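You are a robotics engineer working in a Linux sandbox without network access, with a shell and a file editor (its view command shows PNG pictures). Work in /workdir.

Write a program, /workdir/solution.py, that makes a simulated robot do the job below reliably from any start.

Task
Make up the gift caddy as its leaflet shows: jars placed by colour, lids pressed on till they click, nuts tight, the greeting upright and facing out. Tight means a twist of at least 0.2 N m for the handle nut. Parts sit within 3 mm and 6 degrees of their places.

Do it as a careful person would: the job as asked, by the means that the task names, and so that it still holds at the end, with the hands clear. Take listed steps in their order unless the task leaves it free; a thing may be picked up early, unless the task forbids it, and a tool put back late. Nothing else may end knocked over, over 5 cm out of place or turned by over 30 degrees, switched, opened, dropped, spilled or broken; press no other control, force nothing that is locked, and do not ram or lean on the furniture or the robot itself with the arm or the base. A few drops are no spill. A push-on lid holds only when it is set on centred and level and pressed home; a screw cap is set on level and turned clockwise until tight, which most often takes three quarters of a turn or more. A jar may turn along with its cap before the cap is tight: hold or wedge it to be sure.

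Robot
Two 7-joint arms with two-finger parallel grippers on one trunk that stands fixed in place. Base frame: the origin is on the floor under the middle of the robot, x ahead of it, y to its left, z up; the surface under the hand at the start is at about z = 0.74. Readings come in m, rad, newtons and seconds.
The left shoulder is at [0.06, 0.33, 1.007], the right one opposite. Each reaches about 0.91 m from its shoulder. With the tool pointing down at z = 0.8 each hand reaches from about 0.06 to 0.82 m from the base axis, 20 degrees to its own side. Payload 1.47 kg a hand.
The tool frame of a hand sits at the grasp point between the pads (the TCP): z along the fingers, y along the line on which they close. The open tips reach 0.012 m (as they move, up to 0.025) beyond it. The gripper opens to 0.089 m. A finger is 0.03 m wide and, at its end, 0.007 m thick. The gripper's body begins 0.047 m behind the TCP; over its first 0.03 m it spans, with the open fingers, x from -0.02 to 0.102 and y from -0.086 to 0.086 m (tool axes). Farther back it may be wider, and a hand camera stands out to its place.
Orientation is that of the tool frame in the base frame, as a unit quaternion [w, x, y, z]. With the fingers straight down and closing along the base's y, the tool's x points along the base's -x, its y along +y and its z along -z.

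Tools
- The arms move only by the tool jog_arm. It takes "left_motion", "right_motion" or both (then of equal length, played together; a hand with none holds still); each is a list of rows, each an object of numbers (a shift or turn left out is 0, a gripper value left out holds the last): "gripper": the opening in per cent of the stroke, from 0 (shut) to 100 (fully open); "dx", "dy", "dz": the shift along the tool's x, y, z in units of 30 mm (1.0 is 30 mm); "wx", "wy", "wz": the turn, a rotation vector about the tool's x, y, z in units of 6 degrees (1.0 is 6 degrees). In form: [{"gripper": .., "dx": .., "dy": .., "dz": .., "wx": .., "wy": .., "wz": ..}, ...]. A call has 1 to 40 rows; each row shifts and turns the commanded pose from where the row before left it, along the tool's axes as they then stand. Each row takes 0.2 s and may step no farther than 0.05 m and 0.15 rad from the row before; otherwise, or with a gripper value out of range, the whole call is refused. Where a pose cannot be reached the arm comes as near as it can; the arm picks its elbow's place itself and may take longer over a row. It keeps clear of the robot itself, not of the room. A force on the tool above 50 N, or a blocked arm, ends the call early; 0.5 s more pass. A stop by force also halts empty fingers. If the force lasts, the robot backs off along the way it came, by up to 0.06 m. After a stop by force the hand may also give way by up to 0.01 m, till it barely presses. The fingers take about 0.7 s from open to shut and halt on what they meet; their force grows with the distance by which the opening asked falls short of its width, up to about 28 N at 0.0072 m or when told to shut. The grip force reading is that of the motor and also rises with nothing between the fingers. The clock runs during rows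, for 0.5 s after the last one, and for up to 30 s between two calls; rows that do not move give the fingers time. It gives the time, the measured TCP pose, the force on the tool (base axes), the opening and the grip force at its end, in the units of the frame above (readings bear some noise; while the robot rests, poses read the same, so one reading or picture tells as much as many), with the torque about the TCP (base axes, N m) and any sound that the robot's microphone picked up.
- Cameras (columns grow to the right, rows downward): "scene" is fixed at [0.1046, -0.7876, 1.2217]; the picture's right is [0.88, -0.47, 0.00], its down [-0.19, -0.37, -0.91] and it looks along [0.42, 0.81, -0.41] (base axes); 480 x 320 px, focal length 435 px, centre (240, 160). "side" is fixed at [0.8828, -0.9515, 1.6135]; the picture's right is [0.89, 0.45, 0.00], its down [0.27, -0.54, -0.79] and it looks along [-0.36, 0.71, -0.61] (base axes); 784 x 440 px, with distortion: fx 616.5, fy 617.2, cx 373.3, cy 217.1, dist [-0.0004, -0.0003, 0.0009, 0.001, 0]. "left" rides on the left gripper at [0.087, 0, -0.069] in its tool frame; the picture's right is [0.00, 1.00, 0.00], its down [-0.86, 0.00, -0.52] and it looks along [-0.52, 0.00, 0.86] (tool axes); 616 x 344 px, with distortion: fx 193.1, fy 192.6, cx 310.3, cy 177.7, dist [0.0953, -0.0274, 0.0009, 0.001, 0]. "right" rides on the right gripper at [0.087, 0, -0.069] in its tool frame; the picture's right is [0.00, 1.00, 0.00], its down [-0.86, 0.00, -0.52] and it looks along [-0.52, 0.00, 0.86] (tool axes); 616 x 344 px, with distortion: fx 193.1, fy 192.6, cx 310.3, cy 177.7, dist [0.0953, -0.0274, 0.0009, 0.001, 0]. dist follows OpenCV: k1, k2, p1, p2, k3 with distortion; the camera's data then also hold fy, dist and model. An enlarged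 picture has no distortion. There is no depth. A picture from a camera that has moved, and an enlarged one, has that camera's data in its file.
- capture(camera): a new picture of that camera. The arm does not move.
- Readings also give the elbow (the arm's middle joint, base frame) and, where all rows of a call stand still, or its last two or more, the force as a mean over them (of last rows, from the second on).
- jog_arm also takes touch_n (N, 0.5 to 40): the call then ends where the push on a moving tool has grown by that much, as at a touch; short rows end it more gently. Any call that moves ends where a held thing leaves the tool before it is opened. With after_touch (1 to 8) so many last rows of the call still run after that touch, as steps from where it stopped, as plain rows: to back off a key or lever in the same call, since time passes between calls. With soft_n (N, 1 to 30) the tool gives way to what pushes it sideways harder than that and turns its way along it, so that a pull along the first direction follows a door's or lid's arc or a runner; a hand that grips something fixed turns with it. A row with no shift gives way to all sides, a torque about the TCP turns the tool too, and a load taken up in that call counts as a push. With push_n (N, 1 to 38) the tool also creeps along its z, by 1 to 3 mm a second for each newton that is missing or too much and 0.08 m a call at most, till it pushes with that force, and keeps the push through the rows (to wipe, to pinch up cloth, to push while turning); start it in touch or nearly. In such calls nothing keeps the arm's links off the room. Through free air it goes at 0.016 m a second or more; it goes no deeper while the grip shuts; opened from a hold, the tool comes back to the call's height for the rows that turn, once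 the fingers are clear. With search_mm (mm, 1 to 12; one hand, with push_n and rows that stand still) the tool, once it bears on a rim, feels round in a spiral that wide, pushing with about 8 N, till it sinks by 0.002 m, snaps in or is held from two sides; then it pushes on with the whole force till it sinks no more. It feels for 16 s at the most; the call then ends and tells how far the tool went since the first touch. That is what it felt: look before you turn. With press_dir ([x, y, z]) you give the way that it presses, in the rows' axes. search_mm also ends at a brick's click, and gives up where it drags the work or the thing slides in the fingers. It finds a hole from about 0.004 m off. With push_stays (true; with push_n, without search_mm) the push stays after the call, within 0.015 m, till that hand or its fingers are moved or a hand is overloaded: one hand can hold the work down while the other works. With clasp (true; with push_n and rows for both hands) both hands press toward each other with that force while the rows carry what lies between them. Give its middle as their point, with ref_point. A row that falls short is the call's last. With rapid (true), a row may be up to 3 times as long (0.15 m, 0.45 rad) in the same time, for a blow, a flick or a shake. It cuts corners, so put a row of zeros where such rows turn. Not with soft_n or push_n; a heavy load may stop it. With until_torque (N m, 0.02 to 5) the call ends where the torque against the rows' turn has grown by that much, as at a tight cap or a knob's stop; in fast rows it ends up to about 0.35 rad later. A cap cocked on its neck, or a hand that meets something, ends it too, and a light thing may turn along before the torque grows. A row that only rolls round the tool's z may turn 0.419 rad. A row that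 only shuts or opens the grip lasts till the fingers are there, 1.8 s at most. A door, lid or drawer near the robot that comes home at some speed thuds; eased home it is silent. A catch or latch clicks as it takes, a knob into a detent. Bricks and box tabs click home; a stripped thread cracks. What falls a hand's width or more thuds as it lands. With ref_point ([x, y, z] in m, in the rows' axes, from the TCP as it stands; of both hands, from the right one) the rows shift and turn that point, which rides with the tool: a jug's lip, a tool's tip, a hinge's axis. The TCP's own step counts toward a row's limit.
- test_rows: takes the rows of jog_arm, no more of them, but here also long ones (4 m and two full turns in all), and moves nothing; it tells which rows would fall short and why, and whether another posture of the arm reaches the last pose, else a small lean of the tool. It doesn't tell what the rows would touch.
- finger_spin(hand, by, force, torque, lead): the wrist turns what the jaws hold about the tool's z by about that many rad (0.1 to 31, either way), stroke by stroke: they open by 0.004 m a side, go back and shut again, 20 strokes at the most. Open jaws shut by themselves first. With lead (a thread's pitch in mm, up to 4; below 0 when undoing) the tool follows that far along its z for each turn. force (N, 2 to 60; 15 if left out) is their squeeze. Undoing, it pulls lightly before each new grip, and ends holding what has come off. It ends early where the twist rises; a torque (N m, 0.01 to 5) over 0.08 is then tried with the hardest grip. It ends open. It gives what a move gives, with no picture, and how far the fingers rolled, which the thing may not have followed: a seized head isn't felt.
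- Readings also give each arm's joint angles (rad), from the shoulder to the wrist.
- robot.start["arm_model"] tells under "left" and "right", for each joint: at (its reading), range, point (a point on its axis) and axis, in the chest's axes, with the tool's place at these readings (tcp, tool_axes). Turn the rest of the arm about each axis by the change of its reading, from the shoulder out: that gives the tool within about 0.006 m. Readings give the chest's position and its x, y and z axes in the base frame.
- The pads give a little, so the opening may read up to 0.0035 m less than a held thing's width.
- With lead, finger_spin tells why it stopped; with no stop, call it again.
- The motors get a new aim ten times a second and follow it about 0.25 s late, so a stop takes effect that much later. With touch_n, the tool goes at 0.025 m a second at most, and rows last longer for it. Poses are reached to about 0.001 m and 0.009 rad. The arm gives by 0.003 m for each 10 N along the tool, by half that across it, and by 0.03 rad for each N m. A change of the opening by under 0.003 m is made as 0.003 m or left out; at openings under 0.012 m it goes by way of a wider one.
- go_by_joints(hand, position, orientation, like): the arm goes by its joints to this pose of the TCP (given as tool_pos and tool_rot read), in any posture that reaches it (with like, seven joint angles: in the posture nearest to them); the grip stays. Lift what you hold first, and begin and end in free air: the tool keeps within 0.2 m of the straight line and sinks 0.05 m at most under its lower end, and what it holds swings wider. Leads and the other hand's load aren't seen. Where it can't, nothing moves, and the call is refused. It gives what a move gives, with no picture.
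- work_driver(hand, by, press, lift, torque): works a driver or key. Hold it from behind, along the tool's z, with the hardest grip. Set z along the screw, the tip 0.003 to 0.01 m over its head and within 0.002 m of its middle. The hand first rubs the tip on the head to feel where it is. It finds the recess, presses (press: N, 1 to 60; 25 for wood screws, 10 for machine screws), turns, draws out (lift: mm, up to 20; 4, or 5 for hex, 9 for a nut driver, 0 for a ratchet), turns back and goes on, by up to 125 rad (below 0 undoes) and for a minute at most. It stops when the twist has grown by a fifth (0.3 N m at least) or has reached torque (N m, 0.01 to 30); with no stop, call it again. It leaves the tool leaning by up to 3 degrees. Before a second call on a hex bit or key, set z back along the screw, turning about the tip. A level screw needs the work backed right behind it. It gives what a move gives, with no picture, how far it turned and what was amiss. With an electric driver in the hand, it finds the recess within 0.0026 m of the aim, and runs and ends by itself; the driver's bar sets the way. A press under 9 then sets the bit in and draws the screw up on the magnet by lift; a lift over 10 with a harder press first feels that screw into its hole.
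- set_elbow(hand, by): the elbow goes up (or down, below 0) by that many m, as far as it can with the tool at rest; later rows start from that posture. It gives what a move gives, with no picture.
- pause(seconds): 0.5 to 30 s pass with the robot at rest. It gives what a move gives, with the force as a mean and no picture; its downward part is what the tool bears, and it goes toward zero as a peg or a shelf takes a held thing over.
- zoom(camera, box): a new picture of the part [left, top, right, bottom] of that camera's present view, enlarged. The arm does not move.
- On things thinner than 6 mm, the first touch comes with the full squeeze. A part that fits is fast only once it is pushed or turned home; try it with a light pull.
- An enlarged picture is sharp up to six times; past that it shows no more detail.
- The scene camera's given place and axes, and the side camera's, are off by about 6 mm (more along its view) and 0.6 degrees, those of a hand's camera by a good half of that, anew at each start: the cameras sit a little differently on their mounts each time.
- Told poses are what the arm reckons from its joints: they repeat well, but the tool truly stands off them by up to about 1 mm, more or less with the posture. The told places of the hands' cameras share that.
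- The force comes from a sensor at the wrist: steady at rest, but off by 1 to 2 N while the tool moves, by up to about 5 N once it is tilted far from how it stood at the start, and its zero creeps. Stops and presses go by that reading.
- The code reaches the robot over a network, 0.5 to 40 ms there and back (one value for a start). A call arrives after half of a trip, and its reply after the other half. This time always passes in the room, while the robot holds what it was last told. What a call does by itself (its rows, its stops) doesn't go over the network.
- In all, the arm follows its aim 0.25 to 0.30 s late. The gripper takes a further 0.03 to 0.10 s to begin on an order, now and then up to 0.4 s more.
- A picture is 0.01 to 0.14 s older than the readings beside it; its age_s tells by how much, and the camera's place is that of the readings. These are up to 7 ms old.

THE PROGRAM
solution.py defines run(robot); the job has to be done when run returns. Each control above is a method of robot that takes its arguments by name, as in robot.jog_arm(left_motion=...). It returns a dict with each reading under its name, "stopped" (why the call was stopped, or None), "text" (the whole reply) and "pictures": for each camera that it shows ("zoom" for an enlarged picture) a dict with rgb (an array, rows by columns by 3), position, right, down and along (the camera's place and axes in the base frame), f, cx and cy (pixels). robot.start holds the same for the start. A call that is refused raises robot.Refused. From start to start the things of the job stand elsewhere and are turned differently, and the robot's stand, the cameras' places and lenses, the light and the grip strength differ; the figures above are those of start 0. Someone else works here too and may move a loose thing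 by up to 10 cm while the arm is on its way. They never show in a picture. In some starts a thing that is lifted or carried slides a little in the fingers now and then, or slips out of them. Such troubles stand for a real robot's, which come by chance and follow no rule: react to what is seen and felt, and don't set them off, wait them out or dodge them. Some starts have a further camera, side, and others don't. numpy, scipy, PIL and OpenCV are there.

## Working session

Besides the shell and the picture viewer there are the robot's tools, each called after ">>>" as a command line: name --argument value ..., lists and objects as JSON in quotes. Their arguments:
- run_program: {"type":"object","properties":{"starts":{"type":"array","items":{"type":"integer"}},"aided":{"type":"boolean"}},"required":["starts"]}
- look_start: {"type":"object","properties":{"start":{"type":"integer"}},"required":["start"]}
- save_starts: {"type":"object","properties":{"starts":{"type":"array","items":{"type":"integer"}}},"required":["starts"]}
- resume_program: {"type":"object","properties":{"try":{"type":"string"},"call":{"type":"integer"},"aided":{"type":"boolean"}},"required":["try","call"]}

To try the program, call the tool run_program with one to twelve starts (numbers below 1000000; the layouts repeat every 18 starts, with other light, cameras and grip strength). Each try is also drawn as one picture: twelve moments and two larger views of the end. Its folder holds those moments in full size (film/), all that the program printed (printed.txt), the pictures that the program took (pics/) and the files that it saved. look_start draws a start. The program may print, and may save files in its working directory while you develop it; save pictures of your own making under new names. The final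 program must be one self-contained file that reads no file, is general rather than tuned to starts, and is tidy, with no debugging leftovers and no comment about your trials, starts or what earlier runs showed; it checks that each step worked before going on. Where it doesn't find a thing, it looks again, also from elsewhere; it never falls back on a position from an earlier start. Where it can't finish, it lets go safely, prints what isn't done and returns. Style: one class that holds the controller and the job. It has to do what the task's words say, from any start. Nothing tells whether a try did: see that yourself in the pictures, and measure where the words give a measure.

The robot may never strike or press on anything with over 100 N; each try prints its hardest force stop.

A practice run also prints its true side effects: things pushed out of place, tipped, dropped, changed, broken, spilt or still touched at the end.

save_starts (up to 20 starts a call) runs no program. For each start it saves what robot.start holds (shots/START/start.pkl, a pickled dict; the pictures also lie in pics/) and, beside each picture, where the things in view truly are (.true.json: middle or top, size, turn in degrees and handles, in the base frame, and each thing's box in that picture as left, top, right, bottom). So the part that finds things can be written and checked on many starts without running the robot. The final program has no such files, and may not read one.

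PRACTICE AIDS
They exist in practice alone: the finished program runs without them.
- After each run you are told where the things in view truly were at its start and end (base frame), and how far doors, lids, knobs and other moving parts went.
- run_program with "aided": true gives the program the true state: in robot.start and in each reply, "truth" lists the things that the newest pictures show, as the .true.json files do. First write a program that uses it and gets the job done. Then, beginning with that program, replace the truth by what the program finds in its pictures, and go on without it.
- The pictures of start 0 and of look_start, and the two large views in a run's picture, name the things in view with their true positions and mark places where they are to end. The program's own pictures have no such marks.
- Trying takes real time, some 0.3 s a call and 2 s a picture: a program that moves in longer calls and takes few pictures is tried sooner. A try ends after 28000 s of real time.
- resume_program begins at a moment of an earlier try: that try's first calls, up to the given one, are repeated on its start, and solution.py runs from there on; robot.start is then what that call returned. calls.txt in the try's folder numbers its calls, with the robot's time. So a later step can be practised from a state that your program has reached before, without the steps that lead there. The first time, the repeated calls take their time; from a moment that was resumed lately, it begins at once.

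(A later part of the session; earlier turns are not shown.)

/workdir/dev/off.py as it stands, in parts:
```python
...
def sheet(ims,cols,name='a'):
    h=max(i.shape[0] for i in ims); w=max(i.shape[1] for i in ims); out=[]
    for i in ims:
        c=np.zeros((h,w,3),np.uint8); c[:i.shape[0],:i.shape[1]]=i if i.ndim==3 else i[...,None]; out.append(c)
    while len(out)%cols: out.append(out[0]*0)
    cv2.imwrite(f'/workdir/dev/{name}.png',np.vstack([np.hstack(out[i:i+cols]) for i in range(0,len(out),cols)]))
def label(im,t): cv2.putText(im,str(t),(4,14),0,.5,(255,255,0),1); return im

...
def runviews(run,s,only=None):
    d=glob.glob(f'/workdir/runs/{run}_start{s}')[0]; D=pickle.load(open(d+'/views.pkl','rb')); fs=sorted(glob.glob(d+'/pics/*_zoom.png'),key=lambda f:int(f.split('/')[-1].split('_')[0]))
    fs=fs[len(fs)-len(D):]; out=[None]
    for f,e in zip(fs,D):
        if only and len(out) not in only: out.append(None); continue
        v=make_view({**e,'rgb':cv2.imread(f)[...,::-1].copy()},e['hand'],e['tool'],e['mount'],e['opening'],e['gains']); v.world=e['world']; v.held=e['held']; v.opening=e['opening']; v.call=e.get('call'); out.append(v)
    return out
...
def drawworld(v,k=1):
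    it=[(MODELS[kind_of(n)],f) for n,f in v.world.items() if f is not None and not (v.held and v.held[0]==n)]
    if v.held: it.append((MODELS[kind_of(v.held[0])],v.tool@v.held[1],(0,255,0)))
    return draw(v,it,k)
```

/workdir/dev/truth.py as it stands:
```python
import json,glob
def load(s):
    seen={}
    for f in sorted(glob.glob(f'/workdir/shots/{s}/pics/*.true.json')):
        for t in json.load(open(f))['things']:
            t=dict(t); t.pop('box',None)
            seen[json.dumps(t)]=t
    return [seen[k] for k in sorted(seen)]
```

```bash
cd /workdir/dev; python3 - <<'P'
from off import *
ims=[]
for s,i in ((1,145),(3,167),(3,209),(10,186)):
    v=runviews('034',s,{i})[i]
    ims+=[label(v.rgb[...,::-1].copy(),f'{s}/{i}'),drawworld(v)]
sheet(ims,2)
P
cat ../src/p3_fit.py
```

```text
# ---------------------------------------------------------------- fitting shapes to pictures

def make_view(shot, hand, tool, mount, opening, gains):
    """An undistorted picture with its camera's pose and the pixels that the hand itself leaves free."""
    rgb = np.asarray(shot["rgb"])
    tone = cv2.GaussianBlur(np.sqrt(rgb.astype(np.float32) / 255 + 0.02), (0, 0), 0.7)
    grain = max(float(np.median(np.linalg.norm(np.diff(tone, axis=1), axis=2))), 0.002)
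    view = Record(rgb=rgb, tone=tone, grain=grain, f=shot["f"], centre=np.array([shot["cx"], shot["cy"]]) - 0.5,
                  hand=hand, tool=tool, camera=tool @ mount, free=np.ones(rgb.shape[:2], np.uint8), gains=gains, maps={})
    body = hand_at(opening + 0.002).shape
    for solid in [body[0], *body[6:]]:
        corners = carry(inverse(mount), rim(solid, 1.5 * MM))
        cv2.fillConvexPoly(view.free, cv2.convexHull(np.round(project(view, corners)).astype(np.int32)), 0)
    return view


def project(view, points):
    """Pixel places of points that are given in the camera's frame."""
    return points[..., :2] / np.maximum(points[..., 2:], 0.01) * view.f + view.centre


def sample(image, pixels):
    flat = pixels.reshape(-1, 2).astype(np.float32)
    padded = np.resize(flat, (len(flat) // 1000 + 1, 1000, 2))
    values = cv2.remap(image, padded, None, cv2.INTER_LINEAR, borderMode=cv2.BORDER_REPLICATE)
    return values.reshape(-1, *image.shape[2:])[:len(flat)].reshape(*pixels.shape[:-1], *image.shape[2:])


def shown(view, pixels, margin=4):
    """Which pixels lie in the picture and not on the hand."""
    inside = ((pixels > margin) & (pixels < np.array(view.rgb.shape[1::-1]) - 1 - margin)).all(-1)
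    return inside & (sample(view.free, pixels) > 0)


def unhidden(view, points, others):
    """Which points (base frame) lie in the picture with neither the hand nor the other things before them."""
    local = carry(inverse(view.camera), points)
    seen = shown(view, project(view, local)) & (local[:, 2] > 0.02)
    for other, frame in others:
        back = inverse(frame)
        seen[seen] = ~hides(other.shape, carry(back, points[seen]), carry(back, view.camera[:3, 3]))
    return seen


def visible_edges(model, frame, view, others):
    """The model's edge points and their directions, as far as the view shows them."""
    eye = carry(inverse(frame), view.camera[:3, 3])
    sides = outline(model.drawn, eye, model.step)
    points, tangents = (np.vstack(pair) for pair in zip(model.edges, sides))
    seen = ~hides(model.drawn, points, eye)
    seen &= np.linalg.norm(np.cross(unit(eye - points), tangents), axis=1) > 0.15
    seen[seen] = unhidden(view, carry(frame, points[seen]), others)
    return points[seen], tangents[seen]


def edge_normals(view, to_camera, points, tangents):
    pixels = project(view, carry(to_camera, points))
    along = unit(project(view, carry(to_camera, points + 0.1 * MM * tangents)) - pixels)
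    return pixels, along[..., ::-1] * (1, -1)


def nearest_edges(view, pixels, normals, reach):
    """For each pixel, how far along its normal the picture's edge lies, and how clear that is (0 to 1)."""
    steps = np.arange(-np.ceil(2 * reach) - 2, np.ceil(2 * reach) + 2.1, 0.5)
    line = pixels[:, None] + normals[:, None] * steps[:, None]
    along = normals[:, None, ::-1] * (-1, 1)
    profile = sum(sample(view.tone, line + shift * along) for shift in (-1.5, 0, 1.5)) / 3
    slope = np.linalg.norm(profile[:, 2:] - profile[:, :-2], axis=2)
    before, middle, after = slope[:, :-2], slope[:, 1:-1], slope[:, 2:]
    steps = steps[2:-2]
    clear = np.clip(middle / (middle + 4 * view.grain) * 1.25 - 0.25, 0, 1)
    best = ((middle >= before) & (middle > after)) * np.sqrt(middle) * clear * np.exp(-0.5 * (steps / reach) ** 2)
    at = np.arange(len(pixels)), best.argmax(1)
    fine = 0.25 * (after[at] - before[at]) / np.maximum(2 * middle[at] - before[at] - after[at], 1e-6)
    return steps[at[1]] + np.clip(fine, -0.5, 0.5), clear[at] * (best[at] > 0)


def fit_edges(sightings, placed, spread, reaches):
    """Adjust some figures till the models' edges lie on the pictures' edges.

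    sightings: (view, model, other things) for each picture; placed(figures) gives for each of them the poses
    of the camera and of the model. The figures start at zero and are expected within `spread` of it; each
    round looks for edges within its reach (mm). Each camera may also point a little off, as the arm's posture has it.
    Returns the figures and, for each sighting, the share of the model's edges that were found.
    """
    count = len(spread)
    spread = np.r_[spread, np.full(3 * len(sightings), 0.0015)]
    figures = np.zeros(len(spread))

    def pointed(values):
        return [(camera @ pose(rotation=turn(off)), frame)
                for (camera, frame), off in zip(placed(values[:count]), values[count:].reshape(-1, 3))]

    for reach in reaches:
        marks = []
        for (view, model, others), (camera, frame) in zip(sightings, pointed(figures)):
            view = Record(**{**vars(view), "camera": camera})
            points, tangents = visible_edges(model, frame, view, others)
            pixels, normals = edge_normals(view, inverse(camera) @ frame, points, tangents)
            per_mm = view.f * MM / max(carry(inverse(camera) @ frame, model.middle)[2], 0.05)
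            fine = max(1.0, 0.3 * per_mm)
            offsets, clear = nearest_edges(view, pixels, normals, max(fine, reach * per_mm))
            marks.append(Record(view=view, points=points, normals=normals / fine, clear=clear,
                                goals=pixels + normals * offsets[:, None],
                                reach=np.full(len(points), max(1.0, reach * per_mm / fine))))

        def misses(values):
            return [((project(m.view, carry(inverse(camera) @ frame, m.points)) - m.goals) * m.normals).sum(1)
                    for m, (camera, frame) in zip(marks, pointed(values))]

        miss = np.concatenate(misses(figures))
        clear, reach = np.concatenate([m.clear for m in marks]), np.concatenate([m.reach for m in marks])
        slopes = np.stack([(np.concatenate(misses(figures + 1e-5 * row)) - miss) / 1e-5
                           for row in block_diag(np.eye(count), np.tile(np.eye(3), len(marks)))], 1)
        owner = np.repeat(np.eye(len(marks)), [len(m.points) for m in marks], 0)
        slopes = np.hstack([slopes[:, :count], np.tile(slopes[:, count:], len(marks)) * np.repeat(owner, 3, 1)])
        change = np.zeros(len(spread))
        for scale in np.geomspace(reach, np.maximum(0.4, reach / 4), 6) if len(miss) else ():
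            weight = 0.25 * clear / (1 + ((miss + slopes @ change) / scale) ** 2) ** 2 / scale ** 2
            change = -np.linalg.solve((slopes.T * weight) @ slopes + np.diag(spread ** -2.0),
                                      (slopes.T * weight) @ miss + figures / spread ** 2)
        figures = figures + change
    found = [np.mean((np.abs(miss) < 1.0) & (m.clear > 0.25)) if len(miss) >= 10 else np.nan
             for m, miss in zip(marks, misses(figures))]
    return figures[:count], np.array(found)


def fit_pose(model, frame, views, others, shift, twist, reaches=(4, 3, 2, 1, 0.5), axes=None):
    """The pose near the given one that suits the views best, and the share of its edges found (nan if none is in view).

    It is expected within `shift` (mm) along and `twist` (degrees) about each of the base's or the given axes.
    """
    pivot = pose(carry(frame, model.middle), axes)

    def moved(figures):
        return pivot @ nudge(figures) @ inverse(pivot) @ frame

    figures, found = fit_edges([(view, model, others) for view in views],
                               lambda values: [(view.camera, moved(values)) for view in views],
                               np.r_[np.array(shift) * MM, np.radians(twist)], reaches)
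    return moved(figures), np.nan if np.isnan(found).all() else np.nanmean(found)


def align(view, model, frame, others):
    """Turn the view's camera a little, so that a known thing shows in its place. Returns the share of its edges found."""
    def turned(figures):
        return view.camera @ pose(rotation=turn(figures))

    figures, found = fit_edges([(view, model, others)], lambda values: [(turned(values), frame)], (0.005, 0.005, 0.003),
                               (5, 3, 2, 1, 0.5))
    if found[0] > 0.4:
        view.camera = turned(figures)
    return np.nan_to_num(found[0])


def edge_field(view, blur=0):
    """The picture's edges, blurred by so many pixels. Each is the cosine and sine of twice its normal's angle."""
    if 0 not in view.maps:
        across, down = (cv2.Sobel(view.tone, cv2.CV_32F, *order, scale=1 / 8) for order in ((1, 0), (0, 1)))
        doubled = np.dstack([(across ** 2 - down ** 2).sum(2), 2 * (across * down).sum(2)])
        size = np.sqrt(np.linalg.norm(doubled, axis=2))
        ridge = cv2.Canny(*((slope * 20 / view.grain).astype(np.int16) for slope in (across, down)), 25, 45, L2gradient=True)
        view.maps[0] = unit(doubled) * ((ridge > 0) * view.free * size / (size + 2 * view.grain))[..., None].astype(np.float32)
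    if blur not in view.maps:
        view.maps[blur] = cv2.GaussianBlur(view.maps[0], (0, 0), blur) * 2.5 * blur
    return view.maps[blur]


def edge_support(view, points, tangents, blur):
    """How well (up to 1) the picture's edges run along the tangents at these points, all in the camera's frame."""
    pixels = project(view, points)
    x, y = np.moveaxis(unit(tangents[..., :2] * points[..., 2:] - points[..., :2] * tangents[..., 2:]), -1, 0)
    width = np.clip(round(blur * view.f / max(np.median(points[..., 2]), 0.05)), 1, 12)
    field = sample(edge_field(view, int(width)), pixels)
    return np.clip(field[..., 0] * (y * y - x * x) - 2 * field[..., 1] * x * y, -0.3, 1)


def fit_load(model, tool, in_hand, views, others):
    """How a thing truly lies in the hand, and the share of its edges found. It may have slid and turned between the pads."""
    slides = np.array([at(x, 0, z + 12) @ spin(1, pitch) @ at(0, 0, -12) for x in range(-16, 17, 2) for z in range(-8, 21, 2)
                       for pitch in range(-27, 28, 3)])
    frames, scores = tool @ slides @ in_hand, np.zeros(len(slides))
    for view in views:
        points, tangents = (values[::3] for values in visible_edges(model, tool @ in_hand, view, others))
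        change = (inverse(view.camera) @ frames).astype(np.float32)
        turns = change[:, :3, :3].transpose(0, 2, 1)
        if len(points) > 3:
            scores += edge_support(view, points @ turns + change[:, None, :3, 3], tangents @ turns, 1.2 * MM).mean(1)
    fits = [fit_pose(model, frame, views, others, (2, 0.4, 2), (0.3, 2, 0.3), (4, 3, 2, 1, 0.5, 0.3), tool)
            for frame in (tool @ in_hand, frames[scores.argmax()])]
    frame, found = fits[int(fits[1][1] > fits[0][1] + 0.06)]
    return inverse(tool) @ frame, found


def fit_mount(views, caddy, others):
    """How the camera truly sits on the hand, from its views of the caddy. Also the caddy's pose and the share found."""
    def solved(figures):
        return MOUNT @ nudge(figures[:6]), caddy @ nudge(figures[6:])

    def placed(figures):
        mount, frame = solved(figures)
        return [(view.tool @ mount, frame) for view in views]

    spread = np.r_[np.full(3, 4 * MM), np.full(3, 0.012), 8 * MM, 8 * MM, 0.02 * MM, 0.001, 0.001, 0.03]
    figures, found = fit_edges([(view, MODELS["caddy"], others) for view in views], placed, spread,
                               (7, 6, 5, 4, 3, 2, 1, 0.5, 0.3))
    return *solved(figures), float(np.min(np.nan_to_num(found)))
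```

View /workdir/dev/a.png

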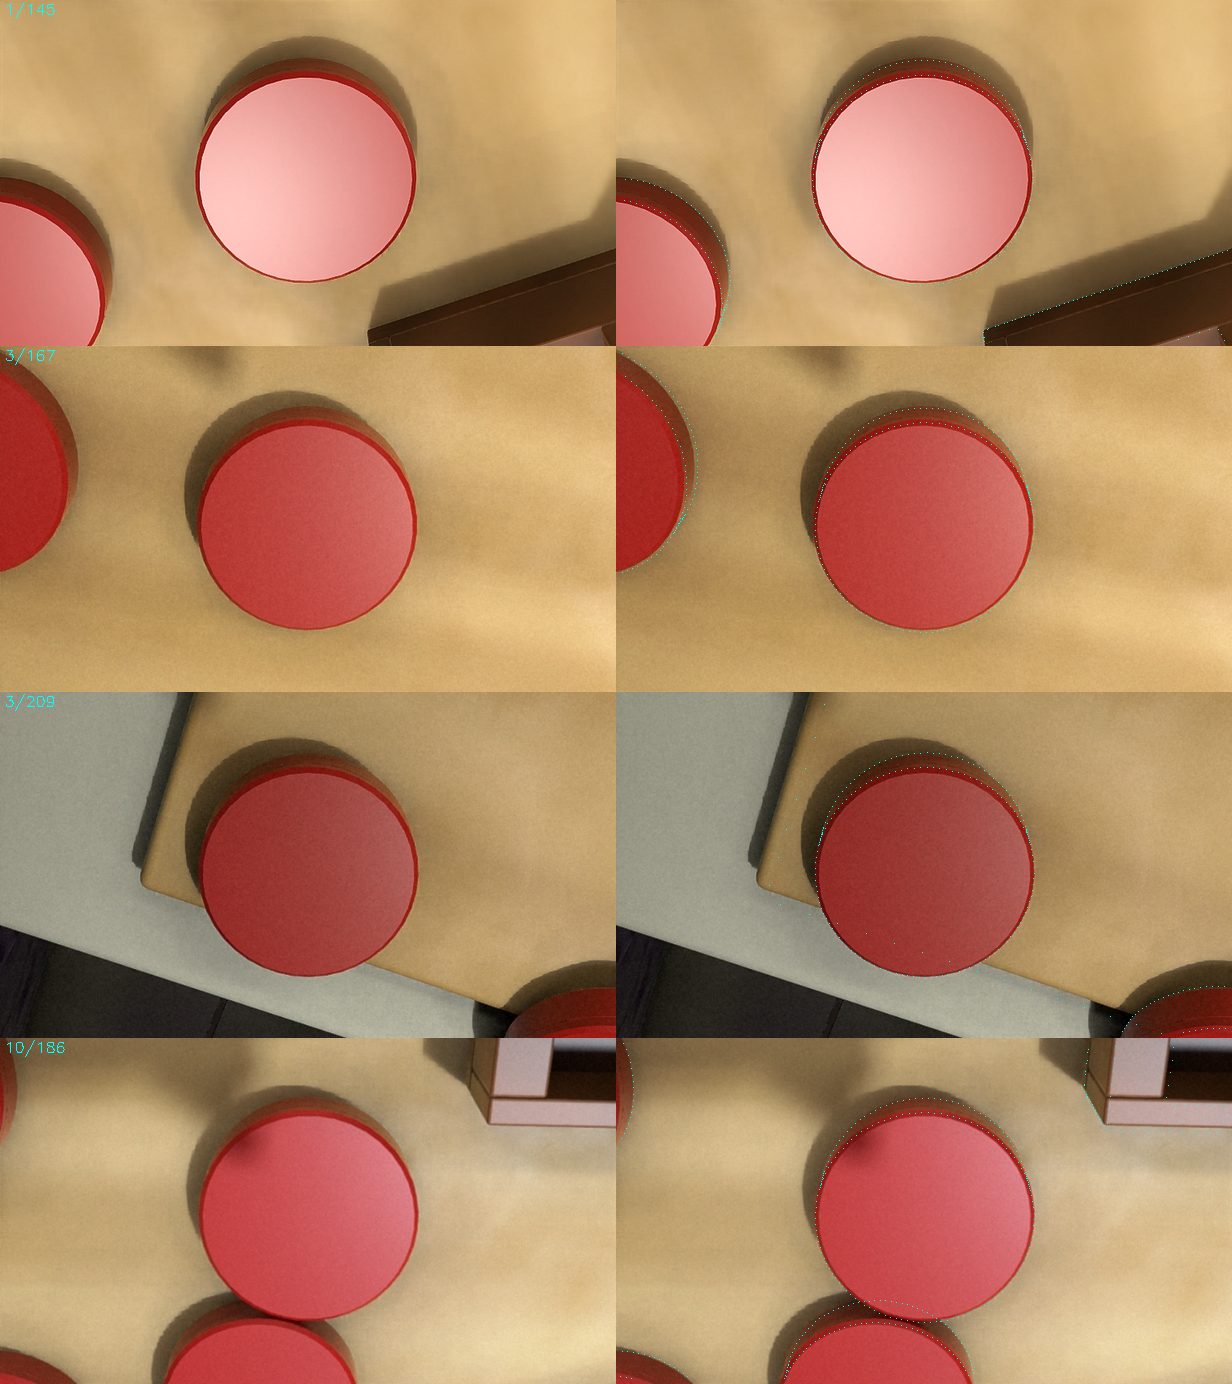

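```bash
cd /workdir; ls; wc -l src/*; ls dev
```

```text
dev
old
pics
runs
shots
solution.py
src
start0
   203 src/p1_geom.py
   379 src/p2_parts.py
   209 src/p3_fit.py
   455 src/p4_find.py
   331 src/p5_control.py
   265 src/p6_look.py
   224 src/p7_plan.py
   363 src/p8_steps.py
     4 src/p9_run.py
  2433 total
a.png
b.png
base.py
brief.sh
build.sh
c.png
cad.py
cad2.py
calib.py
cams006.pkl
ck.pkl
ck.py
colours.py
dims.py
drop.py
exp.py
fake.py
jar.py
kin.py
leaf.pkl
legs.txt
lids.py
loc.py
log.sh
m_left.png
m_scene.png
m_side.png
mkw.py
mont.py
mounts.pkl
off.py
parts.py
pic.py
plan.py
see.py
sets.py
stats.py
stop.py
t.py
t2.py
t_meet.py
t_survey.py
tail.py
truth.py
v.py
wire.py
wire2.py
world.pkl
```

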